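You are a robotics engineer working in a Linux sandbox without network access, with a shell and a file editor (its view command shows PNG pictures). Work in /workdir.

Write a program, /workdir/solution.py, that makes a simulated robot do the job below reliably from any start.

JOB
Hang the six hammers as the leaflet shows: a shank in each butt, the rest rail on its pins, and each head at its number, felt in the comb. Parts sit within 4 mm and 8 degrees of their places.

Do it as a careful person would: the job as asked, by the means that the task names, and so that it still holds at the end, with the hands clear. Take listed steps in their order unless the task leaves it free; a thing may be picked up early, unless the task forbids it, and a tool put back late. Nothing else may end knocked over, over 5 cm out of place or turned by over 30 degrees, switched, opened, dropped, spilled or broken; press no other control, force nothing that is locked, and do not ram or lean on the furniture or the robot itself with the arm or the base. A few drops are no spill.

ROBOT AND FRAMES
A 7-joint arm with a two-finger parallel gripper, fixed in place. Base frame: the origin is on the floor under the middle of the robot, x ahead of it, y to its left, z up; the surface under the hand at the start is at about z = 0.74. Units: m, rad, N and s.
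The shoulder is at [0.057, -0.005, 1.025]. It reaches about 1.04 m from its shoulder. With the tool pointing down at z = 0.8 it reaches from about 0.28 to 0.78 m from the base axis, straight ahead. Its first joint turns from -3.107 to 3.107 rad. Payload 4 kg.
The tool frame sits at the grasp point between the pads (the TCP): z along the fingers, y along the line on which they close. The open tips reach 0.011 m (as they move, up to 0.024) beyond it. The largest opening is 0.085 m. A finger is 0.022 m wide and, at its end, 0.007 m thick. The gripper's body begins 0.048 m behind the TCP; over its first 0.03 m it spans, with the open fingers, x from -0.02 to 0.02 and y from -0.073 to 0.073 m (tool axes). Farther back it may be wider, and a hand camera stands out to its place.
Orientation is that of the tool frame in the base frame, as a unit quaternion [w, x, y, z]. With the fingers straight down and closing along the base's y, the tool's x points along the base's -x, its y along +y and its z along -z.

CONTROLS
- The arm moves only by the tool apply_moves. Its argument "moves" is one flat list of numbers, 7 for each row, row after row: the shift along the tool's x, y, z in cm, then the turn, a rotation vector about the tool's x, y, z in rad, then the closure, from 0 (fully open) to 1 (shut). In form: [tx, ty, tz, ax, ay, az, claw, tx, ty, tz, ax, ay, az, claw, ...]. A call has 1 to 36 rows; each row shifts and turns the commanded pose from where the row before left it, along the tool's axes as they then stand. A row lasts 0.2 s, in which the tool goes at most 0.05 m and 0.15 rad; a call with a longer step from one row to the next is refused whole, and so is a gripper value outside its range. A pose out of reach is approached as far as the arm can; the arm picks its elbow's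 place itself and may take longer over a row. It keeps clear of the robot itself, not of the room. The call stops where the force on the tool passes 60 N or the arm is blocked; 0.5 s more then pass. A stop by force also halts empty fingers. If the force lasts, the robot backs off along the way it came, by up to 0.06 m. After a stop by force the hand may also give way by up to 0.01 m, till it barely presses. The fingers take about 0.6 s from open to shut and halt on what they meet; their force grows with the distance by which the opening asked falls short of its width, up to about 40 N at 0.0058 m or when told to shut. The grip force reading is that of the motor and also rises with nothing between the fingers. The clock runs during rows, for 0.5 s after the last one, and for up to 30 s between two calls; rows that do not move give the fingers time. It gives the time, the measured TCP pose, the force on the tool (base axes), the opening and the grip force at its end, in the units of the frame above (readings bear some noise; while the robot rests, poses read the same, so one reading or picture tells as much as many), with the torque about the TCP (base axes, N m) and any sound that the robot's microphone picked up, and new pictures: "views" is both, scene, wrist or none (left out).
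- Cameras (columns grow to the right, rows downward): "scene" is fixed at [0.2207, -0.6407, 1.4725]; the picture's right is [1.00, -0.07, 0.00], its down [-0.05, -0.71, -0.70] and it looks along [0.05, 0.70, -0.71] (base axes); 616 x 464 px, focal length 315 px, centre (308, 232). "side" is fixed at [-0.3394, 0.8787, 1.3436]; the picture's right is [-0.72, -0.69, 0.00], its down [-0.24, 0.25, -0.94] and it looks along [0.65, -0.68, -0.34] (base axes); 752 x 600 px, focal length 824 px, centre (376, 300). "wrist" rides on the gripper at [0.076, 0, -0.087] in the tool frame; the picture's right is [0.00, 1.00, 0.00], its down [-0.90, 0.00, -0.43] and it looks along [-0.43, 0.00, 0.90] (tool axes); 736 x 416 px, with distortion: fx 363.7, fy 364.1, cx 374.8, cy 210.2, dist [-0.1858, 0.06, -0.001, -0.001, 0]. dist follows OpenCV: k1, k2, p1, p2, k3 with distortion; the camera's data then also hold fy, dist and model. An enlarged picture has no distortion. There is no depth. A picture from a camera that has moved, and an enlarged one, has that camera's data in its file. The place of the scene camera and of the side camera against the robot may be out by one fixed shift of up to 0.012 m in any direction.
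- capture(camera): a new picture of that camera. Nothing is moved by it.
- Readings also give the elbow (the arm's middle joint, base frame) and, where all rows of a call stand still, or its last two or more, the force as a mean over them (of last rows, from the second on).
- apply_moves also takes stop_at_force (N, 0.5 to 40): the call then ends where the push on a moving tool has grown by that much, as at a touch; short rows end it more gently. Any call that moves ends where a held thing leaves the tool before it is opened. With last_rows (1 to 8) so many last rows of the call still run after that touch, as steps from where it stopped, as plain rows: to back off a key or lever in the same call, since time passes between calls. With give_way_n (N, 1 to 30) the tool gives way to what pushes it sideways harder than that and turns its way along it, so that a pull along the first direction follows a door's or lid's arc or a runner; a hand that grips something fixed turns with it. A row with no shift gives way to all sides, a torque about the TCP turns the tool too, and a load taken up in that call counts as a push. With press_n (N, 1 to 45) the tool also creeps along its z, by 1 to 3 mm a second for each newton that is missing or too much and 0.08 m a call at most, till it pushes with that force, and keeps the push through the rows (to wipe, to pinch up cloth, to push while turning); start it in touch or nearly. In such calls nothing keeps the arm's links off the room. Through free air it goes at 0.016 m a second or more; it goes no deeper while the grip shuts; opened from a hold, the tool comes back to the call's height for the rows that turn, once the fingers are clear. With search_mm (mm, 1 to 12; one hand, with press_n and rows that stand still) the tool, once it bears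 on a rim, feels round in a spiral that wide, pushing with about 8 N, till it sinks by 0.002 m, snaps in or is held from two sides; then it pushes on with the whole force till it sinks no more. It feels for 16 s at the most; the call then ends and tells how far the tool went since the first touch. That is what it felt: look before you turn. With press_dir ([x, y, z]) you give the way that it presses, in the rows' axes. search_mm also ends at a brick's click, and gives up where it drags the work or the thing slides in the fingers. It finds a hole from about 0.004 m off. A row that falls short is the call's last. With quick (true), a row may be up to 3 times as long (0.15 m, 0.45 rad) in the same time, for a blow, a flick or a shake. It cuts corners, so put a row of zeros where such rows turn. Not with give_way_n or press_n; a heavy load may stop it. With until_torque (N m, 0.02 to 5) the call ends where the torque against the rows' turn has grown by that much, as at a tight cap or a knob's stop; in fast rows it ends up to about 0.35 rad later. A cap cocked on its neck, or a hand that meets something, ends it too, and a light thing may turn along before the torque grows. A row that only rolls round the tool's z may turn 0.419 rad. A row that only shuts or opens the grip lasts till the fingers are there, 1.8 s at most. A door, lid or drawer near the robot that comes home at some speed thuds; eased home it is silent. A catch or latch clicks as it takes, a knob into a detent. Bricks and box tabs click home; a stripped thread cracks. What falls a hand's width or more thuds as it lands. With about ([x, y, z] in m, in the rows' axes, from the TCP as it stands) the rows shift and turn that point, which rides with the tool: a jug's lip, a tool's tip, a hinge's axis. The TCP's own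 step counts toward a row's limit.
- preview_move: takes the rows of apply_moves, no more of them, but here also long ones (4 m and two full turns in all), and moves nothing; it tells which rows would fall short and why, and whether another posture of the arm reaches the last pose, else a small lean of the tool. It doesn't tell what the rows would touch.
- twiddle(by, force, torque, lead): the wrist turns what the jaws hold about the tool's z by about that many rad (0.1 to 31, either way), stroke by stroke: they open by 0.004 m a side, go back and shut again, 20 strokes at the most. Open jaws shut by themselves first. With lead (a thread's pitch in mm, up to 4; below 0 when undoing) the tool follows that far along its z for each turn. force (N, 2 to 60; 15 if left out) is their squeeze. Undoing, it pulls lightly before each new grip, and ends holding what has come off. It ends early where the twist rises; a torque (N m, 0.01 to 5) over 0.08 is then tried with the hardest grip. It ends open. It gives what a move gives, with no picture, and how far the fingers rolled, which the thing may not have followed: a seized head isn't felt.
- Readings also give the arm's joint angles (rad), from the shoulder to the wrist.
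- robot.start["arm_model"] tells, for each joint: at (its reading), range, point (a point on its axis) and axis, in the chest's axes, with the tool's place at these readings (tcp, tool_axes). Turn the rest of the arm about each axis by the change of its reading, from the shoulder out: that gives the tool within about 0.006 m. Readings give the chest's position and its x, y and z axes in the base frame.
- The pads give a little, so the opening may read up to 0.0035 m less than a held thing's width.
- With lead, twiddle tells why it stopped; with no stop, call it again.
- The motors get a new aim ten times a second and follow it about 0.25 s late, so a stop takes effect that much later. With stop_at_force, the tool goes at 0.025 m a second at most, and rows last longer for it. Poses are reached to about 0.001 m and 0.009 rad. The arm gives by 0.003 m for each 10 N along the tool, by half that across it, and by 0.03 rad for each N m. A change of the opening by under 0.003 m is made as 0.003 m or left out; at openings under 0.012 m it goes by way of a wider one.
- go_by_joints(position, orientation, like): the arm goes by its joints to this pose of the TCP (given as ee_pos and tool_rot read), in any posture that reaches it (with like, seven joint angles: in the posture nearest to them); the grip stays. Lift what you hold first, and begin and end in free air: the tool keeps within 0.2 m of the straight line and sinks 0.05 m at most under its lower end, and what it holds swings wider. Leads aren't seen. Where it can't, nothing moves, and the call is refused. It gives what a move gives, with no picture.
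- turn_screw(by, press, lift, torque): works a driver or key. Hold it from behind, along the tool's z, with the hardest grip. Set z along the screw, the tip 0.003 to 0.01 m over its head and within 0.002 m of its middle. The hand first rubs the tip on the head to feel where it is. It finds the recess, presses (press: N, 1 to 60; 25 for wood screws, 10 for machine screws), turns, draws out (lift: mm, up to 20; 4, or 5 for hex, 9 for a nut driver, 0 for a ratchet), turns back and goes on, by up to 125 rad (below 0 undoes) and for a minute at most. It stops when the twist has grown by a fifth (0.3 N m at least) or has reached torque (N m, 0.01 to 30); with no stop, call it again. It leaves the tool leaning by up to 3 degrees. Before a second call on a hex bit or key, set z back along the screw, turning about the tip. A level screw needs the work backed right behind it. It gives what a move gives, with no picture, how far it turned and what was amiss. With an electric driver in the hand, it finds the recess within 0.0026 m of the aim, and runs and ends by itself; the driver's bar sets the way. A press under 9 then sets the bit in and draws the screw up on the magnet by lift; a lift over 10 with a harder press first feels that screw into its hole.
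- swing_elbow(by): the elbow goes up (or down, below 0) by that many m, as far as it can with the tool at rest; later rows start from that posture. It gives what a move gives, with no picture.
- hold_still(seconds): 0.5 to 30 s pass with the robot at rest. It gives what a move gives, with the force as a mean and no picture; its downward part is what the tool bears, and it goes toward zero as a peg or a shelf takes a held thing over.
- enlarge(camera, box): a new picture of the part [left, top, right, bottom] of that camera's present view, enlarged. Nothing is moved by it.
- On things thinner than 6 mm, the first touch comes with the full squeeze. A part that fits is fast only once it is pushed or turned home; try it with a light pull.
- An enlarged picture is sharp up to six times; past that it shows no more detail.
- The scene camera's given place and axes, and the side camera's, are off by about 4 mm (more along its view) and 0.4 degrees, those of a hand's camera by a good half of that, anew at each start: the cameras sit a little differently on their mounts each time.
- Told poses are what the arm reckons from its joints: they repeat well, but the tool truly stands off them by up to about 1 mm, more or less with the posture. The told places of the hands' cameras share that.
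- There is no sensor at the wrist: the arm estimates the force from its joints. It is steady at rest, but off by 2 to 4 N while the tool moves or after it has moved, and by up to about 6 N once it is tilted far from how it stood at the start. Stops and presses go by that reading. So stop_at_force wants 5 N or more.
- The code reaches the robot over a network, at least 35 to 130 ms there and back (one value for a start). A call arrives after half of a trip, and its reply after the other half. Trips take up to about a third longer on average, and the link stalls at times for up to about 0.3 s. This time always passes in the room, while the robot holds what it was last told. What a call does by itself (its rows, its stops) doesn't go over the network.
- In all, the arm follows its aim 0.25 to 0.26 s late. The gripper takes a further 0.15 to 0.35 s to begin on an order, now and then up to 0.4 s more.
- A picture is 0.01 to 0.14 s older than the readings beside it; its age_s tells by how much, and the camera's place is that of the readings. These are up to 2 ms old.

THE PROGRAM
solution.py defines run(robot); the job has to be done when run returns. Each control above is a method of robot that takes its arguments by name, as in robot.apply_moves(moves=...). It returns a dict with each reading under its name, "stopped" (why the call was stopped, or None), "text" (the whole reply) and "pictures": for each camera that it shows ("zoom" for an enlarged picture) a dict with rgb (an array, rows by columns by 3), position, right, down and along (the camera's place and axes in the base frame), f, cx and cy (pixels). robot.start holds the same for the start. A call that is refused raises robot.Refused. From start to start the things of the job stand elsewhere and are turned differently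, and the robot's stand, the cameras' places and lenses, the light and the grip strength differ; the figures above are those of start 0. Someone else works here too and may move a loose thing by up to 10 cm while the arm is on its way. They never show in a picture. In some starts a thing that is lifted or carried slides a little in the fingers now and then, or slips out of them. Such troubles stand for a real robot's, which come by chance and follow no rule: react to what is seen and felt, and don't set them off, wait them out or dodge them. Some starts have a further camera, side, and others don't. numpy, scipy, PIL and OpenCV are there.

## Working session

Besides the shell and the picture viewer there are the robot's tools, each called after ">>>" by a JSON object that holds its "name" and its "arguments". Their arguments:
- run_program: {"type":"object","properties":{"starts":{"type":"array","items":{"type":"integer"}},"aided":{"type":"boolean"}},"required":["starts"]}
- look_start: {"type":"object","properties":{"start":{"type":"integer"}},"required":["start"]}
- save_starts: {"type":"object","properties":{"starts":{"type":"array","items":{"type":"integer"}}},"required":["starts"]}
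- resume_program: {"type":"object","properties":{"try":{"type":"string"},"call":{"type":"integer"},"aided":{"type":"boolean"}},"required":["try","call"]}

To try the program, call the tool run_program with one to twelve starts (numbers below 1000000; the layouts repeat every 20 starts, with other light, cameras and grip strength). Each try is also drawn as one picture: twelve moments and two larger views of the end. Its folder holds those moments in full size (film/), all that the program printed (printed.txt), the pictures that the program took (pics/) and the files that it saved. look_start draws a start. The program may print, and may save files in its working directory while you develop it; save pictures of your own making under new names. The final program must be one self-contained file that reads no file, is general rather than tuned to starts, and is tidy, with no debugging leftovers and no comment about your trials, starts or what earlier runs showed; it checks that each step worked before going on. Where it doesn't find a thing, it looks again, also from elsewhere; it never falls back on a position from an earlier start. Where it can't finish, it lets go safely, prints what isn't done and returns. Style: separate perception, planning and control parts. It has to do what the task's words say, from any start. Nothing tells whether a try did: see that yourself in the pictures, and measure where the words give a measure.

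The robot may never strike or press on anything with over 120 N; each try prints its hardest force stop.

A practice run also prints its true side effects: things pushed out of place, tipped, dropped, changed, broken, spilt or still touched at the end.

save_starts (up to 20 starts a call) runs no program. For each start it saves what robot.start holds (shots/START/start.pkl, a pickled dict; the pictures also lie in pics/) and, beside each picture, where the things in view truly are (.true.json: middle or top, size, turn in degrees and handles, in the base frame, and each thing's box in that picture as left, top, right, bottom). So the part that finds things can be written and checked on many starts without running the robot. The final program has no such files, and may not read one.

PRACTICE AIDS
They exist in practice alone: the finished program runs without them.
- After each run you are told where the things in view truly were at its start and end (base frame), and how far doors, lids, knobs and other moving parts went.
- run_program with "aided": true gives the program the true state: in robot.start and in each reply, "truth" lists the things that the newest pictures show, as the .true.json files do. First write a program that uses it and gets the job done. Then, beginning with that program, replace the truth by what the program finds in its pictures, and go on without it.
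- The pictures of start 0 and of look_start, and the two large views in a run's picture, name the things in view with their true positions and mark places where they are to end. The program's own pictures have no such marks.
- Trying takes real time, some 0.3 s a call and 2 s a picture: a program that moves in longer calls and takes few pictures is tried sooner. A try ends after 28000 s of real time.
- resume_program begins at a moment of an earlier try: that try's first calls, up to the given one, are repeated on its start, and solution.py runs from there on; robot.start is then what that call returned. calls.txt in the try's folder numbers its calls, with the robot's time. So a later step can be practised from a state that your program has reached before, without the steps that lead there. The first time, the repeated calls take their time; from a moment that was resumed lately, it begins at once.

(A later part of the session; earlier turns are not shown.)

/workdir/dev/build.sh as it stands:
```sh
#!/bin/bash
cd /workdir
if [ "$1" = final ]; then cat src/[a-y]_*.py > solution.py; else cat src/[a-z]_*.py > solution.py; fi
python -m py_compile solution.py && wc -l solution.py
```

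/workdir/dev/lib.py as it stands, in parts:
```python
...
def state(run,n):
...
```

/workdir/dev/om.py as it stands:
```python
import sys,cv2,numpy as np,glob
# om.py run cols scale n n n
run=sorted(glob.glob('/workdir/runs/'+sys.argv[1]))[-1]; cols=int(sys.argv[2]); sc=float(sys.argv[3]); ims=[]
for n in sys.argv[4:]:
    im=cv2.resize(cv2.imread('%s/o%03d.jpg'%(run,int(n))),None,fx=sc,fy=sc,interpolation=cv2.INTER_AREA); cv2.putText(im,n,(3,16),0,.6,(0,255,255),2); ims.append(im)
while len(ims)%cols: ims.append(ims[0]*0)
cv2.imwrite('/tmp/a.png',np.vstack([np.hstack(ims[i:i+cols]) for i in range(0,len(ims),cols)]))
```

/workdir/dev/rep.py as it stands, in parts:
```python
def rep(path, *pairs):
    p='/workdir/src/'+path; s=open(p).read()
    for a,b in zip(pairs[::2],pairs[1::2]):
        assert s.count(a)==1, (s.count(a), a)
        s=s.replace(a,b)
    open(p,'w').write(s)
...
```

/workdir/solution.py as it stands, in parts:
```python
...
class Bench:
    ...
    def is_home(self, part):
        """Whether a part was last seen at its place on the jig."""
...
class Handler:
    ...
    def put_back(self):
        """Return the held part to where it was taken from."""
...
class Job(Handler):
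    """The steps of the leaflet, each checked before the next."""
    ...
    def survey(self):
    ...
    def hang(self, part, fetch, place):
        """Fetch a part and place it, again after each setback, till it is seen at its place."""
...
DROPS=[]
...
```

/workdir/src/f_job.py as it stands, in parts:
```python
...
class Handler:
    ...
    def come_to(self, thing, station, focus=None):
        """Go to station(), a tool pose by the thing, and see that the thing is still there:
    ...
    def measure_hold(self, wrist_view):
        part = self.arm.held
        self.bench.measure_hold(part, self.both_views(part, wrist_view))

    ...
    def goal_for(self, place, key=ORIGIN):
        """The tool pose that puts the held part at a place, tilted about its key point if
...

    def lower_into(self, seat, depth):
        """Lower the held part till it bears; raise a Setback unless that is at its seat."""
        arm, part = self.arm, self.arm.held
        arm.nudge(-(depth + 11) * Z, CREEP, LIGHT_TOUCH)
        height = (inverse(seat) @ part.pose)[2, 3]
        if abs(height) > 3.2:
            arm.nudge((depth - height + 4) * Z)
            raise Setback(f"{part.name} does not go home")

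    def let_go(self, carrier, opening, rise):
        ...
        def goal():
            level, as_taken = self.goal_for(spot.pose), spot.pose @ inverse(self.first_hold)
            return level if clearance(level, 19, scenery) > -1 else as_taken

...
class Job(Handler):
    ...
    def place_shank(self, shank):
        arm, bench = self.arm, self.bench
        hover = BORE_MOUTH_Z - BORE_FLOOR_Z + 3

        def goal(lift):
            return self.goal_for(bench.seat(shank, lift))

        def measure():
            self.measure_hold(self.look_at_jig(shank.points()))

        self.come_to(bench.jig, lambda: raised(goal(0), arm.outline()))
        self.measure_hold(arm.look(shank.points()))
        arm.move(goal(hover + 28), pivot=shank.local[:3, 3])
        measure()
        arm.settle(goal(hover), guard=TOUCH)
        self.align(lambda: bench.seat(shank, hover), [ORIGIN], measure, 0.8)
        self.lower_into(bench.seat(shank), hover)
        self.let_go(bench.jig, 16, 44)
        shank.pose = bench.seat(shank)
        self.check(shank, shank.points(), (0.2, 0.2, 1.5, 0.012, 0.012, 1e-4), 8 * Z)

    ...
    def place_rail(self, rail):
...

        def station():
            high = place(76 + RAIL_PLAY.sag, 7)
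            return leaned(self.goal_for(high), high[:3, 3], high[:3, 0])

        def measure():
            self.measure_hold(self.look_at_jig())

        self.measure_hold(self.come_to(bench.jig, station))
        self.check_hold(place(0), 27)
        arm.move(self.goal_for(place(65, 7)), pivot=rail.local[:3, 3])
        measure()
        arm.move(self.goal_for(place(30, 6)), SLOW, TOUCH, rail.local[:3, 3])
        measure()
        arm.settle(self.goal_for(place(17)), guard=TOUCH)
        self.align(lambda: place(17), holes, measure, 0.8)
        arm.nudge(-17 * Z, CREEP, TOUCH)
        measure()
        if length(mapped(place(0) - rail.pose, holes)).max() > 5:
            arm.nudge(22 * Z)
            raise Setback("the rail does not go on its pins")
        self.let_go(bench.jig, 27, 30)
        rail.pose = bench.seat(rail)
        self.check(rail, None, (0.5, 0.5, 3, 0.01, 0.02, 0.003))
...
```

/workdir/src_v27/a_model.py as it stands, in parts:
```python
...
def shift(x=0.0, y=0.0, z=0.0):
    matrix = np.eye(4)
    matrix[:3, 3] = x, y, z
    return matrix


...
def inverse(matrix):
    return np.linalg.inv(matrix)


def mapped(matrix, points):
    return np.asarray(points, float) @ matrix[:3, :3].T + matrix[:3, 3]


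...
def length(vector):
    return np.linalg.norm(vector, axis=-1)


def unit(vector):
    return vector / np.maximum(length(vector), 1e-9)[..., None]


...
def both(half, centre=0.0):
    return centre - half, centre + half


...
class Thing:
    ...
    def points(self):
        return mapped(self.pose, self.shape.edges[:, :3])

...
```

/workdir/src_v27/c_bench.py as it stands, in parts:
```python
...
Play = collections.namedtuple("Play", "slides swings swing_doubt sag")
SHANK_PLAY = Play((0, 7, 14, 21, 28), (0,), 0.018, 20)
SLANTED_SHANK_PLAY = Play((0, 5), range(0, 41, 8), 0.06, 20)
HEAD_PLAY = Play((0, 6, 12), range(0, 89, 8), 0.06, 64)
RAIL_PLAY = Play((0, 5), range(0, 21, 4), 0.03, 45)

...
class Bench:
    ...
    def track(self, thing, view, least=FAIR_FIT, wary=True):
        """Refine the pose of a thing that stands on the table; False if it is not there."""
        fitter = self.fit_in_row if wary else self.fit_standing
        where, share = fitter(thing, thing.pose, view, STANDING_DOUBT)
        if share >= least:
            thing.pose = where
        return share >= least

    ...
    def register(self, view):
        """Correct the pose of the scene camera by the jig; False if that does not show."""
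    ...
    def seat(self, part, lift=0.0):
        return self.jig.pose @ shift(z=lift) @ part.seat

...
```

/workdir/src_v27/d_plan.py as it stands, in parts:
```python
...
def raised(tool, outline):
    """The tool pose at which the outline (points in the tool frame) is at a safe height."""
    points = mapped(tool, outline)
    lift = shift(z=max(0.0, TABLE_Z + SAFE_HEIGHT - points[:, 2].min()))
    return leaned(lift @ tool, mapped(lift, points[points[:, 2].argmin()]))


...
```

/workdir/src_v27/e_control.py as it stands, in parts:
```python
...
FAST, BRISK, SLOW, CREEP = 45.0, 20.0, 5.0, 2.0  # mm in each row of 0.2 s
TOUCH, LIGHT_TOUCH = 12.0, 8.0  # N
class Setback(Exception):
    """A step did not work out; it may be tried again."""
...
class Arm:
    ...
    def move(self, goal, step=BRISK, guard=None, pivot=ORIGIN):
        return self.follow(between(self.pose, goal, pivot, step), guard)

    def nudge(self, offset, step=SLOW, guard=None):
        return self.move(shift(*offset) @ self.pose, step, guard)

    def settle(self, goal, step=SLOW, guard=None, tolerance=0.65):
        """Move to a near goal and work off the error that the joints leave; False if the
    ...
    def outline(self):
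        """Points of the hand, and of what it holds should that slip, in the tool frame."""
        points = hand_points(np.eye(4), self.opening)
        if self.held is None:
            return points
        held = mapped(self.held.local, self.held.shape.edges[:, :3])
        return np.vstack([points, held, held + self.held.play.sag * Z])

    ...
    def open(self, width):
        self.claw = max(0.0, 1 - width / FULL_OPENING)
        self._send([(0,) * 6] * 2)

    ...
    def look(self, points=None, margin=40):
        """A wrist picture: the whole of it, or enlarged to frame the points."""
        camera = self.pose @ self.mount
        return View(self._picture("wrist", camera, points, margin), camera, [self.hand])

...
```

View /tmp/a.png

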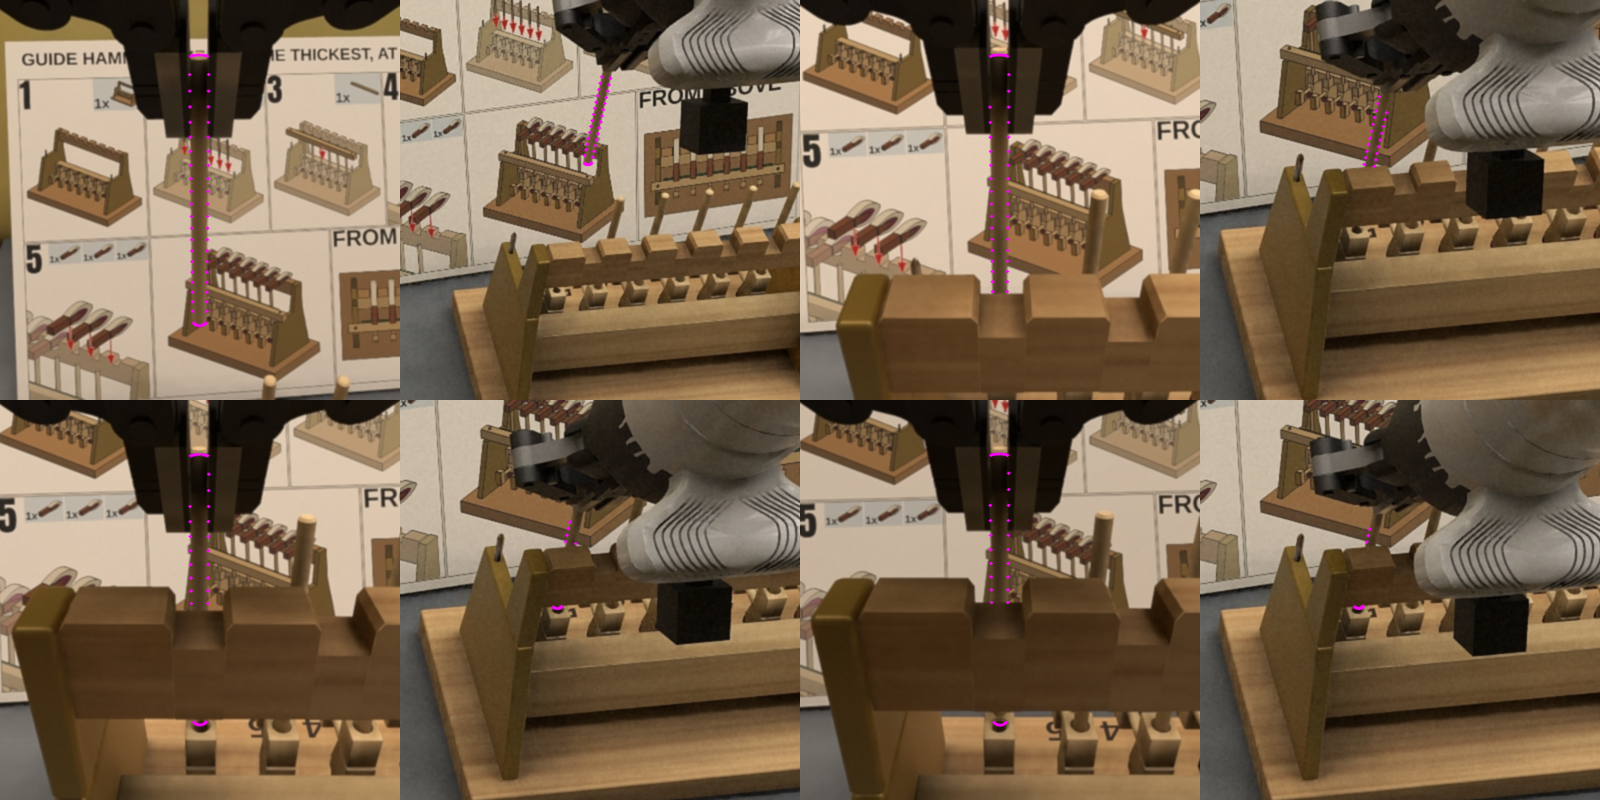

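```bash
cd /workdir; cat > dev/t21.py <<'E'
exec(open('/workdir/dev/lib.py').read())
run='029_start306'
b,hand,held,w,s,T=state(run,17); local=held.local.copy()
def go(n):
    out=[]
    for sd in (.06,.018,.006):
        b,hand,held,w,s,T=state(run,n)
        if held is None or s is None: return None
        held.shape=held.held_shape; held.local=local; held.play=Play((0,7,14,21,28),(0,),sd,20)
        b.track(b.jig,w,wary=False); ok=b.register(s); before=held.pose
        b.measure_hold(held,[w,s] if ok else [w]); out.append((inverse(before)@held.pose)[:3,3])
    c=mapped(before,(0,0,52.5)); t=min([t for t in T if t['name']=='hammer shank'],key=lambda t:length(1000*np.array(t['centre'])-c))
    return n,round(before[2,3]-740),np.array(out).round(1).tolist(),((1000*np.array(t['centre'])-c)@before[:3,:3]).round(1)
import multiprocessing as mp
with mp.Pool(8) as p:
    for r in p.map(go,range(16,43)):
        if r: print(*r)
E
python dev/t21.py; nproc
```

```text
16 214 [[0.0, 0.0, -0.0], [0.0, 0.0, -0.0], [-0.0, -0.0, -0.0]] [ 0.4 -0.2  0.5]
17 120 [[-0.0, -1.1, -0.0], [-0.0, -0.4, -0.0], [-0.0, -0.2, -0.0]] [-0.2  0.   0.4]
18 94 [[-0.3, -4.8, 0.2], [-0.3, -5.0, 0.4], [0.3, 0.2, -0.1]] [-0.2 -0.   0.8]
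19 94 [[0.3, 0.8, -0.1], [0.4, 0.7, -0.1], [0.4, 0.6, -0.1]] [-0.5  0.5  0.4]
20 93 [[-0.1, 1.0, -0.1], [-0.1, 1.0, -0.1], [-0.1, 1.2, -0.3]] [ 0.1 -0.2  0.4]
21 94 [[0.0, 0.6, -0.0], [0.0, 0.6, -0.1], [0.1, 0.8, -0.2]] [ 0.2 -0.1  1. ]
22 93 [[-0.0, 1.0, -0.1], [-0.0, 0.9, -0.1], [-0.0, 1.2, -0.3]] [-0.2 -0.3  0.3]
27 215 [[0.8, -1.7, 2.8], [0.7, -0.3, 0.6], [0.8, -1.7, 2.8]] [ 0.5 -0.4  1.5]
28 122 [[0.6, -1.1, 0.2], [0.7, -0.4, 0.2], [0.7, -0.1, 0.2]] [ 0.1 -0.4  1.1]
29 93 [[0.6, -0.2, 0.1], [0.7, -0.2, 0.2], [0.7, -0.2, 0.2]] [-0.   0.1  1.4]
30 94 [[0.6, -4.3, 0.4], [0.6, -4.5, 0.6], [0.8, -0.5, 0.2]] [ 0.1 -0.1  0.7]
31 94 [[0.6, -0.3, 0.1], [0.6, -0.3, 0.1], [0.6, -0.3, 0.2]] [-0.  -0.7  0.9]
32 94 [[0.5, 2.7, 0.1], [0.5, 3.0, -0.1], [0.4, -1.5, 0.4]] [0.3 0.4 0.9]
33 93 [[0.2, -0.4, 0.2], [0.3, -0.4, 0.2], [0.2, -0.3, 0.2]] [-0.3  0.2  0.9]
38 216 [[1.3, -0.3, 0.2], [1.3, -0.4, 0.3], [1.3, -0.3, 0.3]] [ 0.3 -0.3  0.9]
39 121 [[1.2, -0.2, 0.3], [1.2, -0.1, 0.3], [1.2, -0.1, 0.3]] [ 1.  -0.7  0.6]
40 93 [[1.5, -5.5, 0.7], [0.5, -0.8, 0.3], [0.8, -0.3, 0.3]] [ 0.9 -0.9  0.2]
41 93 [[1.0, -0.5, 0.2], [1.0, -0.5, 0.2], [0.9, -0.4, 0.3]] [ 0.2 -0.8  1.3]
42 94 [[-0.6, -4.5, 0.6], [0.7, 2.2, 0.1], [0.3, 0.0, 0.2]] [ 0.6 -0.7  0.8]
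2
```

```bash
cd /workdir; grep -n "^==\|^!!" runs/029_start306/log.txt | tr '\n' ';' | cut -c1-1500; echo; n=$(grep -n "slipped out" runs/029_start306/log.txt | head -1 | cut -d: -f1); sed -n "$((n-28)),$((n+1))p" runs/029_start306/log.txt | cut -c1-190
```

```text
1:== search shank 6;4:== find ;33:== fetch_shank shank 6;45:== place_shank shank 6;48:== find ;105:!! SETBACK shank 6 does not go home;106:== place_shank shank 6;109:== find ;170:!! SETBACK shank 6 does not go home;171:== place_shank shank 6;174:== find ;215:!! SETBACK shank 6 does not go home;216:== put_back;217:== lay_down  13.3;224:== let_go  13.3 35;227:== search shank 6;230:== find ;265:== fetch_shank shank 6;278:!! SETBACK shank 6 slipped out of the fingers;279:== search shank 6;282:== find ;317:== fetch_shank shank 6;330:== place_shank shank 6;333:== find ;388:!! SETBACK shank 6 does not go home;389:== place_shank shank 6;392:== find ;451:!! SETBACK shank 6 does not go home;452:== place_shank shank 6;455:== find ;496:!! SETBACK shank 6 does not go home;497:== put_back;498:== lay_down  13.3;503:== let_go  13.3 35;506:== search shank 6;509:== find ;546:== fetch_shank shank 6;558:== place_shank shank 6;561:== find ;587:== let_go jig 16 44;

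   loose shank  q=0.76 [-0.6  0.4 -0.5] [-0.   0.9 -0. ] 3
     colour 0.98 at [588.9 254.9 773.9] tilt 91
   loose shank  q=0.45 [4.2 1.8 1.7] [ 1.8 -1.5  0. ] 3
     colour 0.64 at [598.3 258.3 758. ] tilt 80
  mv 10   [578.4 159.8 983.3] F [-1.1 -0.7  1.9] op 85.1 S585 e0.5 q 0.49 0.68 0.79 1.34 -0.86 1.49 -2.67   
PIC 50 f=1348 t=425 call 143
  mv 36   [511.9 225.6 983.1] F [ 0.  -0.8  1.9] op 85.1 S490 e0.1 q 0.38 0.34 -0.10 1.71 0.04 0.82 1.26   
  mv 12   [491.2 245.6 981.9] F [ 0.8 -0.7  1.3] op 85.1 S472 e0.1 q 0.35 0.33 -0.35 1.76 0.41 0.81 2.34   
PIC 51 f=1332 t=436 call 146
  mv 6   [554.7 344.4 983.4] F [-1.9  0.1 -0.3] op 85.1 S710 e0.1 q 0.77 1.00 -0.03 0.52 0.37 1.86 2.52   
PIC 52 f=1385 t=438 call 148
   loose shank  q=0.68 [ 0.3  0.4 -0.3] [-0.5  0.1 -0. ] 3
     colour 1.00 at [588.4 255.1 773.1] tilt 89
   PINNED True
   TRUE-est [ 0.4  0.1 -0. ] tilt 90 est 89.4
== fetch_shank shank 6
  mv 2   [554.9 344.4 983. ] F [-1.1 -0.6  0. ] op 19.5 S710 e0.1 q 0.77 1.00 -0.03 0.53 0.37 1.85 2.52   
  mv 17   [599.7 198.8 963.1] F [-0.9 -0.5  4.1] op 19.5 S602 e0.2 q -0.23 0.89 -0.28 1.23 -0.74 1.38 2.06   
  mv 4   [598.8 199.3 828.9] F [ 0.4 -1.4  3. ] op 19.5 S591 e0.3 q -0.22 1.09 -0.27 1.28 -0.74 1.20 2.25   
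PIC 53 f=513 t=446 call 152
   fit shank  q=0.87 [ 0.4 -0.7  1.2] [-0.  -0.3 -0. ] 1
   fit shank  q=0.87 [ 0.1 -0.   0. ] [-0.1 -0.1  0. ] 1
  mv 2   [600.4 197.6 829.1] F [ 0.7 -0.8  3.9] op 19.5 S592 e0.3 q -0.22 1.09 -0.26 1.28 -0.74 1.21 2.25   
  mv 9 g [599.9 197.9 792.6] F [ 0.5 -1.3  6.3] op 19.5 S596 e0.3 q -0.22 1.16 -0.27 1.26 -0.73 1.18 2.29   
  mv 2 g [600.1 199.3 792.8] F [-0.1 -1.3  6. ] op 19.5 S596 e0.3 q -0.22 1.16 -0.27 1.26 -0.73 1.18 2.29   
  mv 2 g [599.9 198.1 792.6] F [-0.3 -1.2  6.4] op 19.5 S596 e0.3 q -0.22 1.16 -0.27 1.26 -0.73 1.18 2.29   
  mv 2   [599.9 198.1 792.6] F [-0.3 -1.2  6.3] op 5.3 S596 e0.3 q -0.22 1.16 -0.27 1.26 -0.73 1.18 2.29   
  mv 7 g [600.2 197.8 820.1] F [-0.1 -1.3  4.5] op 0.0 S594 e0.3 q -0.23 1.11 -0.28 1.27 -0.73 1.20 2.26 held@jig [180.7 216.2  60.2] [-60.1 -81.2  82.3] stopped in row 7: the held thing lef
!! SETBACK shank 6 slipped out of the fingers
== search shank 6
```

```bash
cd /workdir; python - <<'E'
exec(open('/workdir/dev/rep.py').read())
rep('c_bench.py','''SLANTED_SHANK_PLAY = Play((0, 5), range(0, 41, 8), 0.06, 20)
''','''SLANTED_SHANK_PLAY = Play((0, 5), range(0, 41, 8), 0.06, 20)
PLUMB_SHANK_PLAY = Play((0, 7, 14), (0,), 0.006, 20)
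''')
rep('f_job.py','''    def lower_into(self, seat, depth):
        """Lower the held part till it bears; raise a Setback unless that is at its seat."""
        arm, part = self.arm, self.arm.held
        arm.nudge(-(depth + 11) * Z, CREEP, LIGHT_TOUCH)
        height = (inverse(seat) @ part.pose)[2, 3]
        if abs(height) > 3.2:
            arm.nudge((depth - height + 4) * Z)
            raise Setback(f"{part.name} does not go home")
''','''    def lower_into(self, seat, depth, offsets=()):
        """Lower the held part till it bears, and again at these offsets along the pads while it
        meets a rim; raise a Setback unless it comes to its seat."""
        arm, part, start = self.arm, self.arm.held, self.arm.pose
        for offset in (0, *offsets):
            if offset:
                arm.settle(shift(*offset * unit(np.cross(Z, start[:3, 1]))) @ start, guard=TOUCH)
            arm.nudge(-(depth + 11) * Z, CREEP, LIGHT_TOUCH)
            height = (inverse(seat) @ part.pose)[2, 3]
            if abs(height) <= 3.2:
                return
            arm.nudge((depth - height + 4) * Z)
            if height < 0:
                break
        raise Setback(f"{part.name} does not go home")
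''','''        self.come_to(bench.jig, lambda: raised(goal(0), arm.outline()))
        self.measure_hold(arm.look(shank.points()))
        arm.move(goal(hover + 28), pivot=shank.local[:3, 3])
''','''        self.come_to(bench.jig, station)
        self.measure_hold(arm.look(shank.points()))
        if shank.play is SLANTED_SHANK_PLAY:  # settle its swing here, where the comb hides nothing
            arm.move(station(), pivot=shank.local[:3, 3])
            self.measure_hold(arm.look(shank.points()))
            shank.play = PLUMB_SHANK_PLAY
        arm.move(goal(hover + 28), pivot=shank.local[:3, 3])
''','''            return self.goal_for(bench.seat(shank, lift))

''','''            return self.goal_for(bench.seat(shank, lift))

        def station():
            return raised(goal(0), arm.outline())

''','self.lower_into(bench.seat(shank), hover)','self.lower_into(bench.seat(shank), hover, both(2.5))')
E
python dev/mkres.py 028_start306 38 dev/x_306.py; awk 'length>100' src/[a-y]*.py
```

```text
/workdir/runs/028_start306 PIC 38 f=605 t=215 call 147
```

>>> {"name": "resume_program", "arguments": {"try": "027_start306", "call": 169, "aided": true}}

```text
start 306: the program ran to its end; ended at 320 s after 56 calls; force stops 0; side effects: none; picture: runs/030_start306/film.png
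truly, at the start (base frame, m): hammer jig middle [0.776, 0.104, 0.828], turned 84.0 degrees; hammer shank middle [0.523, 0.331, 0.802], turned -73.0 degrees; felt hammer head middle [0.557, 0.122, 0.779], turned -68.0 degrees; hammer shank middle [0.568, 0.345, 0.802], turned -73.0 degrees; felt hammer head middle [0.605, 0.004, 0.779], turned -68.0 degrees; hammer shank middle [0.534, 0.293, 0.802], turned -73.0 degrees; felt hammer head middle [0.581, 0.063, 0.779], turned -68.0 degrees; hammer shank middle [0.58, 0.307, 0.802], turned -73.0 degrees; felt hammer head middle [0.545, 0.152, 0.779], turned -68.0 degrees; hammer shank middle [0.546, 0.255, 0.802], turned -73.0 degrees; felt hammer head middle [0.593, 0.033, 0.779], turned -68.0 degrees; hammer shank middle [0.592, 0.269, 0.802], turned -73.0 degrees; felt hammer head middle [0.569, 0.093, 0.779], turned -68.0 degrees; hammer rest rail middle [0.744, -0.208, 0.748], turned -118.0 degrees; head rack middle [0.571, 0.076, 0.761], turned -68.0 degrees
truly, at the end (base frame, m): hammer jig middle [0.776, 0.104, 0.828], turned 84.0 degrees; hammer shank middle [0.779, 0.088, 0.866], turned -127.0 degrees; felt hammer head middle [0.557, 0.122, 0.779], turned -68.0 degrees; hammer shank middle [0.788, 0.183, 0.866], turned -51.0 degrees; felt hammer head middle [0.605, 0.004, 0.779], turned -68.0 degrees; hammer shank middle [0.776, 0.056, 0.866], turned -110.0 degrees; felt hammer head middle [0.581, 0.063, 0.779], turned -68.0 degrees; hammer shank middle [0.785, 0.152, 0.866], turned -90.0 degrees; felt hammer head middle [0.545, 0.152, 0.779], turned -68.0 degrees; hammer shank middle [0.773, 0.024, 0.866], turned -108.0 degrees; felt hammer head middle [0.593, 0.033, 0.779], turned -68.0 degrees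; hammer shank middle [0.782, 0.12, 0.866], turned -89.0 degrees; felt hammer head middle [0.569, 0.093, 0.779], turned -68.0 degrees; hammer rest rail middle [0.744, -0.208, 0.748], turned -118.0 degrees; leaflet middle [0.99, 0.105, 0.873], turned -91.0 degrees; head rack middle [0.571, 0.076, 0.761], turned -68.0 degrees
home True
end t=320 pics 20 calls 53
```

```bash
cd /workdir; cat > dev/x_shanks.py <<'E'
DROPS[:]=['shank']*4
def work(s):
    s.survey()
    for k in s.bench.shanks:
        try: s.hang(k,s.fetch_shank,s.place_shank)
        except Setback as e:
            print('GIVE UP',e)
            if s.arm.held is not None: s.put_back()
    print('not home',[k.name for k in s.bench.shanks if not s.bench.is_home(k)])
Job.work=work
E
dev/build.sh; cat dev/x_shanks.py >> solution.py
```

```text
2181 solution.py
```

>>> {"name": "run_program", "arguments": {"starts": [405,407,408,409,412,414,417,419], "aided": true}}

```text
start 405: the program ran to its end; ended at 552 s after 317 calls; force stops 0; side effects: none; picture: runs/031_start405/film.png
truly, at the start (base frame, m): hammer jig middle [0.783, 0.101, 0.828], turned -114.0 degrees; hammer shank middle [0.567, 0.288, 0.802], turned -128.0 degrees; felt hammer head middle [0.546, 0.079, 0.779], turned -95.0 degrees; hammer shank middle [0.605, 0.259, 0.802], turned -128.0 degrees; felt hammer head middle [0.535, -0.048, 0.779], turned -95.0 degrees; hammer shank middle [0.543, 0.257, 0.802], turned -128.0 degrees; felt hammer head middle [0.541, 0.016, 0.779], turned -95.0 degrees; hammer shank middle [0.58, 0.227, 0.802], turned -128.0 degrees; felt hammer head middle [0.549, 0.111, 0.779], turned -95.0 degrees; hammer shank middle [0.518, 0.225, 0.802], turned -128.0 degrees; felt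 hammer head middle [0.538, -0.016, 0.779], turned -95.0 degrees; hammer shank middle [0.556, 0.196, 0.802], turned -128.0 degrees; felt hammer head middle [0.543, 0.047, 0.779], turned -95.0 degrees; hammer rest rail middle [0.745, -0.184, 0.748], turned 38.0 degrees; head rack middle [0.538, 0.032, 0.761], turned -95.0 degrees; shank stand middle [0.562, 0.242, 0.755], turned -128.0 degrees
truly, at the end (base frame, m): hammer jig middle [0.783, 0.101, 0.828], turned -114.0 degrees; hammer shank middle [0.759, 0.059, 0.866], turned -166.0 degrees; felt hammer head middle [0.546, 0.079, 0.779], turned -95.0 degrees; hammer shank middle [0.746, 0.03, 0.866], turned 176.0 degrees; felt hammer head middle [0.535, -0.048, 0.779], turned -95.0 degrees; hammer shank middle [0.785, 0.118, 0.866], turned -147.0 degrees; felt hammer head middle [0.541, 0.016, 0.779], turned -95.0 degrees; hammer shank middle [0.772, 0.088, 0.866], turned -144.0 degrees; felt hammer head middle [0.549, 0.111, 0.779], turned -95.0 degrees; hammer shank middle [0.811, 0.176, 0.866], turned -129.0 degrees; felt hammer head middle [0.538, -0.016, 0.779], turned -95.0 degrees; hammer shank middle [0.798, 0.147, 0.866], turned -129.0 degrees; felt hammer head middle [0.543, 0.047, 0.779], turned -95.0 degrees; hammer rest rail middle [0.745, -0.184, 0.748], turned 38.0 degrees; head rack middle [0.538, 0.032, 0.761], turned -95.0 degrees; leaflet middle [1.036, 0.1, 0.873], turned -90.0 degrees
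drops {'shank 1': 0.66, 'shank 6': 0.4, 'shank 2': 0.11, 'shank 5': 0.34}
t=50 pic 8 call 28 setback: shank 1 slipped out of the fingers
t=203 pic 25 call 105 setback: shank 2 slipped out of the fingers
t=381 pic 54 call 214 setback: shank 5 slipped out of the fingers
t=477 pic 71 call 272 setback: shank 6 slipped out of the fingers
not home []
end t=552 pics 87 calls 317

start 407: the program ran to its end; ended at 1080 s after 455 calls; force stops 0; side effects: none; picture: runs/031_start407/film.png
truly, at the start (base frame, m): hammer jig middle [0.789, 0.072, 0.828], turned -89.0 degrees; hammer shank middle [0.547, 0.273, 0.802], turned -71.0 degrees; felt hammer head middle [0.571, 0.08, 0.779], turned -82.0 degrees; hammer shank middle [0.592, 0.289, 0.802], turned -71.0 degrees; felt hammer head middle [0.588, -0.046, 0.779], turned -82.0 degrees; hammer shank middle [0.56, 0.235, 0.802], turned -71.0 degrees; felt hammer head middle [0.579, 0.017, 0.779], turned -82.0 degrees; hammer shank middle [0.606, 0.251, 0.802], turned -71.0 degrees; felt hammer head middle [0.566, 0.112, 0.779], turned -82.0 degrees; hammer shank middle [0.573, 0.197, 0.802], turned -71.0 degrees; felt hammer head middle [0.584, -0.015, 0.779], turned -82.0 degrees; hammer shank middle [0.619, 0.213, 0.802], turned -71.0 degrees; felt hammer head middle [0.575, 0.049, 0.779], turned -82.0 degrees; hammer rest rail middle [0.685, -0.189, 0.748], turned -151.0 degrees; head rack middle [0.573, 0.032, 0.761], turned -82.0 degrees
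truly, at the end (base frame, m): hammer jig middle [0.789, 0.072, 0.828], turned -89.0 degrees; hammer shank middle [0.784, 0.088, 0.866], turned -108.0 degrees; felt hammer head middle [0.571, 0.08, 0.779], turned -82.0 degrees; hammer shank middle [0.786, -0.008, 0.866], turned -99.0 degrees; felt hammer head middle [0.588, -0.046, 0.779], turned -82.0 degrees; hammer shank middle [0.783, 0.12, 0.866], turned -86.0 degrees; felt hammer head middle [0.579, 0.017, 0.779], turned -82.0 degrees; hammer shank middle [0.785, 0.024, 0.866], turned -118.0 degrees; felt hammer head middle [0.566, 0.112, 0.779], turned -82.0 degrees; hammer shank middle [0.783, 0.152, 0.866], turned -78.0 degrees; felt hammer head middle [0.584, -0.015, 0.779], turned -82.0 degrees; hammer shank middle [0.735, 0.077, 0.767], turned 141.0 degrees; felt hammer head middle [0.575, 0.049, 0.779], turned -82.0 degrees; hammer rest rail middle [0.685, -0.189, 0.748], turned -151.0 degrees; leaflet middle [0.997, 0.036, 0.873], turned -94.0 degrees; head rack middle [0.573, 0.032, 0.761], turned -82.0 degrees
drops {'shank 5': 0.22, 'shank 3': 0.26, 'shank 4': 0.92}
t=122 pic 22 call 81 setback: shank 3 slipped out of the fingers
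t=238 pic 39 call 145 setback: shank 4 slipped out of the fingers
t=933 pic 115 call 364 setback: cannot find shank 4
GIVE UP cannot find shank 4
t=956 pic 116 call 378 setback: shank 5 slipped out of the fingers
not home ['shank 4']
end t=1080 pics 140 calls 455

start 408: the program ran to its end; ended at 691 s after 394 calls; force stops 0; side effects: none; picture: runs/031_start408/film.png
truly, at the start (base frame, m): hammer jig middle [0.745, 0.11, 0.828], turned 81.0 degrees; hammer shank middle [0.504, 0.268, 0.802], turned -87.0 degrees; felt hammer head middle [0.542, 0.084, 0.779], turned -83.0 degrees; hammer shank middle [0.552, 0.27, 0.802], turned -87.0 degrees; felt hammer head middle [0.559, -0.043, 0.779], turned -83.0 degrees; hammer shank middle [0.507, 0.228, 0.802], turned -87.0 degrees; felt hammer head middle [0.55, 0.02, 0.779], turned -83.0 degrees; hammer shank middle [0.555, 0.23, 0.802], turned -87.0 degrees; felt hammer head middle [0.538, 0.116, 0.779], turned -83.0 degrees; hammer shank middle [0.509, 0.188, 0.802], turned -87.0 degrees; felt hammer head middle [0.554, -0.011, 0.779], turned -83.0 degrees; hammer shank middle [0.557, 0.191, 0.802], turned -87.0 degrees; felt hammer head middle [0.546, 0.052, 0.779], turned -83.0 degrees; hammer rest rail middle [0.742, -0.241, 0.748], turned -57.0 degrees; head rack middle [0.544, 0.036, 0.761], turned -83.0 degrees; shank stand middle [0.531, 0.229, 0.755], turned -87.0 degrees
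truly, at the end (base frame, m): hammer jig middle [0.745, 0.11, 0.828], turned 81.0 degrees; hammer shank middle [0.747, 0.093, 0.866], turned 155.0 degrees; felt hammer head middle [0.542, 0.084, 0.779], turned -83.0 degrees; hammer shank middle [0.763, 0.187, 0.867], turned -101.0 degrees; felt hammer head middle [0.559, -0.043, 0.779], turned -83.0 degrees; hammer shank middle [0.742, 0.061, 0.866], turned -110.0 degrees; felt hammer head middle [0.55, 0.02, 0.779], turned -83.0 degrees; hammer shank middle [0.757, 0.156, 0.866], turned -53.0 degrees; felt hammer head middle [0.538, 0.116, 0.779], turned -83.0 degrees; hammer shank middle [0.737, 0.03, 0.866], turned -109.0 degrees; felt hammer head middle [0.554, -0.011, 0.779], turned -83.0 degrees; hammer shank middle [0.752, 0.125, 0.866], turned 94.0 degrees; felt hammer head middle [0.546, 0.052, 0.779], turned -83.0 degrees; hammer rest rail middle [0.742, -0.241, 0.748], turned -57.0 degrees; leaflet middle [0.972, 0.026, 0.873], turned -95.0 degrees; shank stand middle [0.53, 0.229, 0.755], turned -87.0 degrees
drops {'shank 4': 0.39, 'shank 3': 0.59, 'shank 5': 0.45}
t=99 pic 20 call 73 setback: shank 3 slipped out of the fingers
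t=314 pic 51 call 192 setback: shank 4 slipped out of the fingers
t=418 pic 69 call 254 setback: shank 5 slipped out of the fingers
not home []
end t=691 pics 108 calls 394

start 409: the program ran to its end; ended at 486 s after 294 calls; force stops 0; side effects: none; picture: runs/031_start409/film.png
truly, at the start (base frame, m): hammer jig middle [0.711, 0.035, 0.828], turned 83.0 degrees; hammer shank middle [0.474, 0.155, 0.802], turned -76.0 degrees; felt hammer head middle [0.509, -0.029, 0.779], turned -99.0 degrees; hammer shank middle [0.521, 0.167, 0.802], turned -76.0 degrees; felt hammer head middle [0.488, -0.155, 0.779], turned -99.0 degrees; hammer shank middle [0.484, 0.116, 0.802], turned -76.0 degrees; felt hammer head middle [0.498, -0.092, 0.779], turned -99.0 degrees; hammer shank middle [0.531, 0.128, 0.802], turned -76.0 degrees; felt hammer head middle [0.514, 0.003, 0.779], turned -99.0 degrees; hammer shank middle [0.494, 0.077, 0.802], turned -76.0 degrees; felt hammer head middle [0.493, -0.124, 0.779], turned -99.0 degrees; hammer shank middle [0.541, 0.089, 0.802], turned -76.0 degrees; felt hammer head middle [0.504, -0.061, 0.779], turned -99.0 degrees; hammer rest rail middle [0.698, -0.25, 0.748], turned 48.0 degrees; head rack middle [0.497, -0.076, 0.761], turned -99.0 degrees; shank stand middle [0.507, 0.122, 0.755], turned -76.0 degrees
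truly, at the end (base frame, m): hammer jig middle [0.711, 0.035, 0.828], turned 83.0 degrees; hammer shank middle [0.71, -0.013, 0.866], turned -97.0 degrees; felt hammer head middle [0.509, -0.029, 0.779], turned -99.0 degrees; hammer shank middle [0.721, 0.082, 0.866], turned -86.0 degrees; felt hammer head middle [0.488, -0.155, 0.779], turned -99.0 degrees; hammer shank middle [0.706, -0.045, 0.866], turned -77.0 degrees; felt hammer head middle [0.498, -0.092, 0.779], turned -99.0 degrees; hammer shank middle [0.718, 0.051, 0.866], turned -86.0 degrees; felt hammer head middle [0.514, 0.003, 0.779], turned -99.0 degrees; hammer shank middle [0.714, 0.019, 0.866], turned -84.0 degrees; felt hammer head middle [0.493, -0.124, 0.779], turned -99.0 degrees; hammer shank middle [0.725, 0.114, 0.866], turned 128.0 degrees; felt hammer head middle [0.504, -0.061, 0.779], turned -99.0 degrees; hammer rest rail middle [0.698, -0.25, 0.748], turned 48.0 degrees; shank stand middle [0.507, 0.123, 0.755], turned -76.0 degrees; leaflet middle [0.943, -0.112, 0.873], turned -83.0 degrees
drops {'shank 6': 0.62, 'shank 2': 0.02, 'shank 1': 0.34}
t=36 pic 8 call 24 setback: shank 1 slipped out of the fingers
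t=300 pic 51 call 196 setback: shank 6 slipped out of the fingers
not home []
end t=485 pics 84 calls 294

start 412: the program ran to its end; ended at 811 s after 422 calls; force stops 0; side effects: none; picture: runs/031_start412/film.png
truly, at the start (base frame, m): hammer jig middle [0.744, -0.011, 0.828], turned 64.0 degrees; hammer shank middle [0.461, 0.17, 0.802], turned -64.0 degrees; felt hammer head middle [0.54, -0.018, 0.779], turned -102.0 degrees; hammer shank middle [0.504, 0.191, 0.802], turned -64.0 degrees; felt hammer head middle [0.513, -0.143, 0.779], turned -102.0 degrees; hammer shank middle [0.479, 0.134, 0.802], turned -64.0 degrees; felt hammer head middle [0.527, -0.08, 0.779], turned -102.0 degrees; hammer shank middle [0.522, 0.155, 0.802], turned -64.0 degrees; felt hammer head middle [0.547, 0.013, 0.779], turned -102.0 degrees; hammer shank middle [0.497, 0.098, 0.802], turned -64.0 degrees; felt hammer head middle [0.52, -0.112, 0.779], turned -102.0 degrees; hammer shank middle [0.54, 0.119, 0.802], turned -64.0 degrees; felt hammer head middle [0.533, -0.049, 0.779], turned -102.0 degrees; hammer rest rail middle [0.709, -0.282, 0.748], turned 159.0 degrees; head rack middle [0.526, -0.064, 0.761], turned -102.0 degrees; shank stand middle [0.501, 0.144, 0.755], turned -64.0 degrees
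truly, at the end (base frame, m): hammer jig middle [0.744, -0.011, 0.828], turned 64.0 degrees; hammer shank middle [0.714, -0.086, 0.866], turned 64.0 degrees; felt hammer head middle [0.54, -0.018, 0.779], turned -102.0 degrees; hammer shank middle [0.756, 0.001, 0.866], turned -88.0 degrees; felt hammer head middle [0.513, -0.143, 0.779], turned -102.0 degrees; hammer shank middle [0.728, -0.057, 0.866], turned 109.0 degrees; felt hammer head middle [0.527, -0.08, 0.779], turned -102.0 degrees; hammer shank middle [0.77, 0.03, 0.866], turned -79.0 degrees; felt hammer head middle [0.547, 0.013, 0.779], turned -102.0 degrees; hammer shank middle [0.742, -0.028, 0.866], turned -53.0 degrees; felt hammer head middle [0.52, -0.112, 0.779], turned -102.0 degrees; hammer shank middle [0.784, 0.059, 0.866], turned -73.0 degrees; felt hammer head middle [0.533, -0.049, 0.779], turned -102.0 degrees; hammer rest rail middle [0.709, -0.282, 0.748], turned 159.0 degrees; leaflet middle [0.986, 0.0, 0.873], turned -90.0 degrees; head rack middle [0.526, -0.064, 0.761], turned -102.0 degrees
drops {'shank 2': 0.78, 'shank 1': 0.95, 'shank 3': 0.11}
t=75 pic 8 call 32 setback: shank 1 slipped out of the fingers
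t=402 pic 47 call 180 setback: shank 2 slipped out of the fingers
t=607 pic 77 call 289 setback: shank 3 slipped out of the fingers
not home []
end t=811 pics 113 calls 422

start 414: the program ran to its end; ended at 904 s after 480 calls; force stops 0; side effects: none; picture: runs/031_start414/film.png
truly, at the start (base frame, m): hammer jig middle [0.722, 0.047, 0.828], turned 76.0 degrees; hammer shank middle [0.496, 0.27, 0.802], turned -96.0 degrees; felt hammer head middle [0.486, 0.066, 0.779], turned -82.0 degrees; hammer shank middle [0.543, 0.265, 0.802], turned -96.0 degrees; felt hammer head middle [0.504, -0.06, 0.779], turned -82.0 degrees; hammer shank middle [0.492, 0.23, 0.802], turned -96.0 degrees; felt hammer head middle [0.495, 0.003, 0.779], turned -82.0 degrees; hammer shank middle [0.539, 0.225, 0.802], turned -96.0 degrees; felt hammer head middle [0.481, 0.098, 0.779], turned -82.0 degrees; hammer shank middle [0.488, 0.19, 0.802], turned -96.0 degrees; felt hammer head middle [0.499, -0.029, 0.779], turned -82.0 degrees; hammer shank middle [0.535, 0.186, 0.802], turned -96.0 degrees; felt hammer head middle [0.49, 0.035, 0.779], turned -82.0 degrees; hammer rest rail middle [0.641, -0.226, 0.748], turned 14.0 degrees; shank stand middle [0.516, 0.228, 0.755], turned -96.0 degrees; head rack middle [0.488, 0.018, 0.761], turned -82.0 degrees
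truly, at the end (base frame, m): hammer jig middle [0.722, 0.047, 0.828], turned 76.0 degrees; hammer shank middle [0.723, 0.03, 0.866], turned -179.0 degrees; felt hammer head middle [0.486, 0.066, 0.779], turned -82.0 degrees; hammer shank middle [0.747, 0.123, 0.866], turned 0.0 degrees; felt hammer head middle [0.504, -0.06, 0.779], turned -82.0 degrees; hammer shank middle [0.715, -0.001, 0.866], turned 51.0 degrees; felt hammer head middle [0.495, 0.003, 0.779], turned -82.0 degrees; hammer shank middle [0.739, 0.092, 0.866], turned -113.0 degrees; felt hammer head middle [0.481, 0.098, 0.779], turned -82.0 degrees; hammer shank middle [0.707, -0.032, 0.866], turned -121.0 degrees; felt hammer head middle [0.499, -0.029, 0.779], turned -82.0 degrees; hammer shank middle [0.731, 0.061, 0.866], turned -115.0 degrees; felt hammer head middle [0.49, 0.035, 0.779], turned -82.0 degrees; hammer rest rail middle [0.641, -0.226, 0.748], turned 14.0 degrees; leaflet middle [0.952, 0.045, 0.873], turned -87.0 degrees; shank stand middle [0.515, 0.227, 0.755], turned -96.0 degrees
drops {'shank 2': 0.8, 'shank 3': 0.69, 'shank 1': 0.16, 'shank 6': 1.0}
t=36 pic 8 call 24 setback: shank 1 slipped out of the fingers
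t=165 pic 25 call 92 setback: shank 2 slipped out of the fingers
t=369 pic 55 call 196 setback: shank 3 slipped out of the fingers
t=663 pic 98 call 360 setback: shank 6 slipped out of the fingers
not home []
end t=904 pics 132 calls 480

start 417: the program ran to its end; ended at 472 s after 278 calls; force stops 0; side effects: none; picture: runs/031_start417/film.png
truly, at the start (base frame, m): hammer jig middle [0.741, -0.115, 0.828], turned -84.0 degrees; hammer shank middle [0.6, 0.149, 0.802], turned -84.0 degrees; felt hammer head middle [0.558, -0.142, 0.779], turned -87.0 degrees; hammer shank middle [0.647, 0.154, 0.802], turned -84.0 degrees; felt hammer head middle [0.564, -0.27, 0.779], turned -87.0 degrees; hammer shank middle [0.604, 0.109, 0.802], turned -84.0 degrees; felt hammer head middle [0.561, -0.206, 0.779], turned -87.0 degrees; hammer shank middle [0.651, 0.114, 0.802], turned -84.0 degrees; felt hammer head middle [0.557, -0.11, 0.779], turned -87.0 degrees; hammer shank middle [0.608, 0.069, 0.802], turned -84.0 degrees; felt hammer head middle [0.563, -0.238, 0.779], turned -87.0 degrees; hammer shank middle [0.655, 0.074, 0.802], turned -84.0 degrees; felt hammer head middle [0.56, -0.174, 0.779], turned -87.0 degrees; hammer rest rail middle [0.747, -0.386, 0.748], turned 19.0 degrees; head rack middle [0.556, -0.19, 0.761], turned -87.0 degrees; shank stand middle [0.628, 0.112, 0.755], turned -84.0 degrees
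truly, at the end (base frame, m): hammer jig middle [0.741, -0.115, 0.828], turned -84.0 degrees; hammer shank middle [0.734, -0.099, 0.866], turned -99.0 degrees; felt hammer head middle [0.558, -0.142, 0.779], turned -87.0 degrees; hammer shank middle [0.744, -0.195, 0.866], turned -116.0 degrees; felt hammer head middle [0.564, -0.27, 0.779], turned -87.0 degrees; hammer shank middle [0.731, -0.067, 0.866], turned -101.0 degrees; felt hammer head middle [0.561, -0.206, 0.779], turned -87.0 degrees; hammer shank middle [0.741, -0.163, 0.866], turned 4.0 degrees; felt hammer head middle [0.557, -0.11, 0.779], turned -87.0 degrees; hammer shank middle [0.727, -0.036, 0.866], turned -96.0 degrees; felt hammer head middle [0.563, -0.238, 0.779], turned -87.0 degrees; hammer shank middle [0.737, -0.131, 0.866], turned -104.0 degrees; felt hammer head middle [0.56, -0.174, 0.779], turned -87.0 degrees; hammer rest rail middle [0.747, -0.386, 0.748], turned 19.0 degrees; head rack middle [0.556, -0.19, 0.761], turned -87.0 degrees; leaflet middle [1.022, -0.149, 0.873], turned -92.0 degrees
drops {'shank 3': 0.11, 'shank 5': 0.65}
t=183 pic 20 call 99 setback: shank 3 slipped out of the fingers
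t=311 pic 44 call 185 setback: shank 5 slipped out of the fingers
not home []
end t=472 pics 71 calls 277

start 419: the program ran to its end; ended at 913 s after 474 calls; force stops 0; side effects: none; picture: runs/031_start419/film.png
truly, at the start (base frame, m): hammer jig middle [0.727, -0.014, 0.828], turned 89.0 degrees; hammer shank middle [0.542, 0.192, 0.802], turned -100.0 degrees; felt hammer head middle [0.579, -0.104, 0.779], turned -96.0 degrees; hammer shank middle [0.589, 0.184, 0.802], turned -100.0 degrees; felt hammer head middle [0.565, -0.231, 0.779], turned -96.0 degrees; hammer shank middle [0.535, 0.153, 0.802], turned -100.0 degrees; felt hammer head middle [0.572, -0.168, 0.779], turned -96.0 degrees; hammer shank middle [0.582, 0.145, 0.802], turned -100.0 degrees; felt hammer head middle [0.583, -0.072, 0.779], turned -96.0 degrees; hammer shank middle [0.528, 0.113, 0.802], turned -100.0 degrees; felt hammer head middle [0.569, -0.2, 0.779], turned -96.0 degrees; hammer shank middle [0.575, 0.105, 0.802], turned -100.0 degrees; felt hammer head middle [0.576, -0.136, 0.779], turned -96.0 degrees; hammer rest rail middle [0.725, -0.307, 0.748], turned -176.0 degrees; shank stand middle [0.559, 0.149, 0.755], turned -100.0 degrees
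truly, at the end (base frame, m): hammer jig middle [0.727, -0.014, 0.828], turned 89.0 degrees; hammer shank middle [0.731, -0.03, 0.866], turned -125.0 degrees; felt hammer head middle [0.579, -0.104, 0.779], turned -96.0 degrees; hammer shank middle [0.734, 0.066, 0.867], turned -112.0 degrees; felt hammer head middle [0.565, -0.231, 0.779], turned -96.0 degrees; hammer shank middle [0.731, -0.062, 0.866], turned -166.0 degrees; felt hammer head middle [0.572, -0.168, 0.779], turned -96.0 degrees; hammer shank middle [0.732, 0.034, 0.866], turned -111.0 degrees; felt hammer head middle [0.583, -0.072, 0.779], turned -96.0 degrees; hammer shank middle [0.73, -0.094, 0.866], turned -16.0 degrees; felt hammer head middle [0.569, -0.2, 0.779], turned -96.0 degrees; hammer shank middle [0.732, 0.002, 0.866], turned -104.0 degrees; felt hammer head middle [0.576, -0.136, 0.779], turned -96.0 degrees; hammer rest rail middle [0.725, -0.307, 0.748], turned -176.0 degrees; leaflet middle [0.971, -0.011, 0.873], turned -89.0 degrees; shank stand middle [0.559, 0.146, 0.755], turned -100.0 degrees
drops {'shank 2': 0.81, 'shank 4': 0.18, 'shank 1': 0.66}
t=37 pic 8 call 24 setback: shank 1 slipped out of the fingers
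t=276 pic 41 call 144 setback: shank 2 slipped out of the fingers
t=480 pic 64 call 222 setback: shank 2 is no longer where it lay
t=758 pic 103 call 369 setback: shank 4 slipped out of the fingers
not home []
end t=913 pics 132 calls 474
```

```bash
cd /workdir; grep -n "PIC 4[0-9] \|DROP shank 4\|loose" runs/031_start407/log.txt | sed -n '1,200p' | awk '/DROP shank 4/{f=1} f' | head -14 | cut -c1-120; python dev/om.py 031_start407 2 1 41 43 44 45; grep -h "slipped out" runs/0[12]*/printed.txt | wc -l; grep -l "slipped out" runs/0[12]*/printed.txt | while read f; do if ! grep -q "drops {'" $f; then echo $f $(grep "slipped out" $f | sed 's/setback: //; s/slipped out of the fingers//'); fi; done; ls -d runs/0[12]* | wc -l
```

```text
292:DROP shank 4 [ 752.3   81.2 1011. ]
302:PIC 40 f=363 t=243 call 149
303:PIC 41 f=759 t=243 call 150
307:PIC 42 f=1183 t=243 call 151
309:PIC 43 f=1125 t=243 call 152
313:PIC 44 f=363 t=255 call 155
315:PIC 45 f=363 t=258 call 157
318:PIC 46 f=363 t=269 call 160
319:   loose shank  q=0.72 [-0.8 -1.7  1.8] [-1.   1.7 -0. ] 3
323:PIC 47 f=740 t=283 call 163
325:PIC 48 f=783 t=286 call 165
327:PIC 49 f=722 t=288 call 167
345:   loose shank  q=0.44 [-7.8 -1.1 -1.5] [-2.7  1.4 -0. ] 3
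395:   loose shank  q=0.37 [-0.5 -0.8  1.9] [-0.1  0.5 -0. ] 3
39
runs/014_start27/printed.txt t=250 pic 48 call 186 the rest rail
runs/017_start64/printed.txt t=223 pic 45 call 163 the rest rail
runs/029_start306/printed.txt t=455 pic 53 call 158 shank 6
85
```

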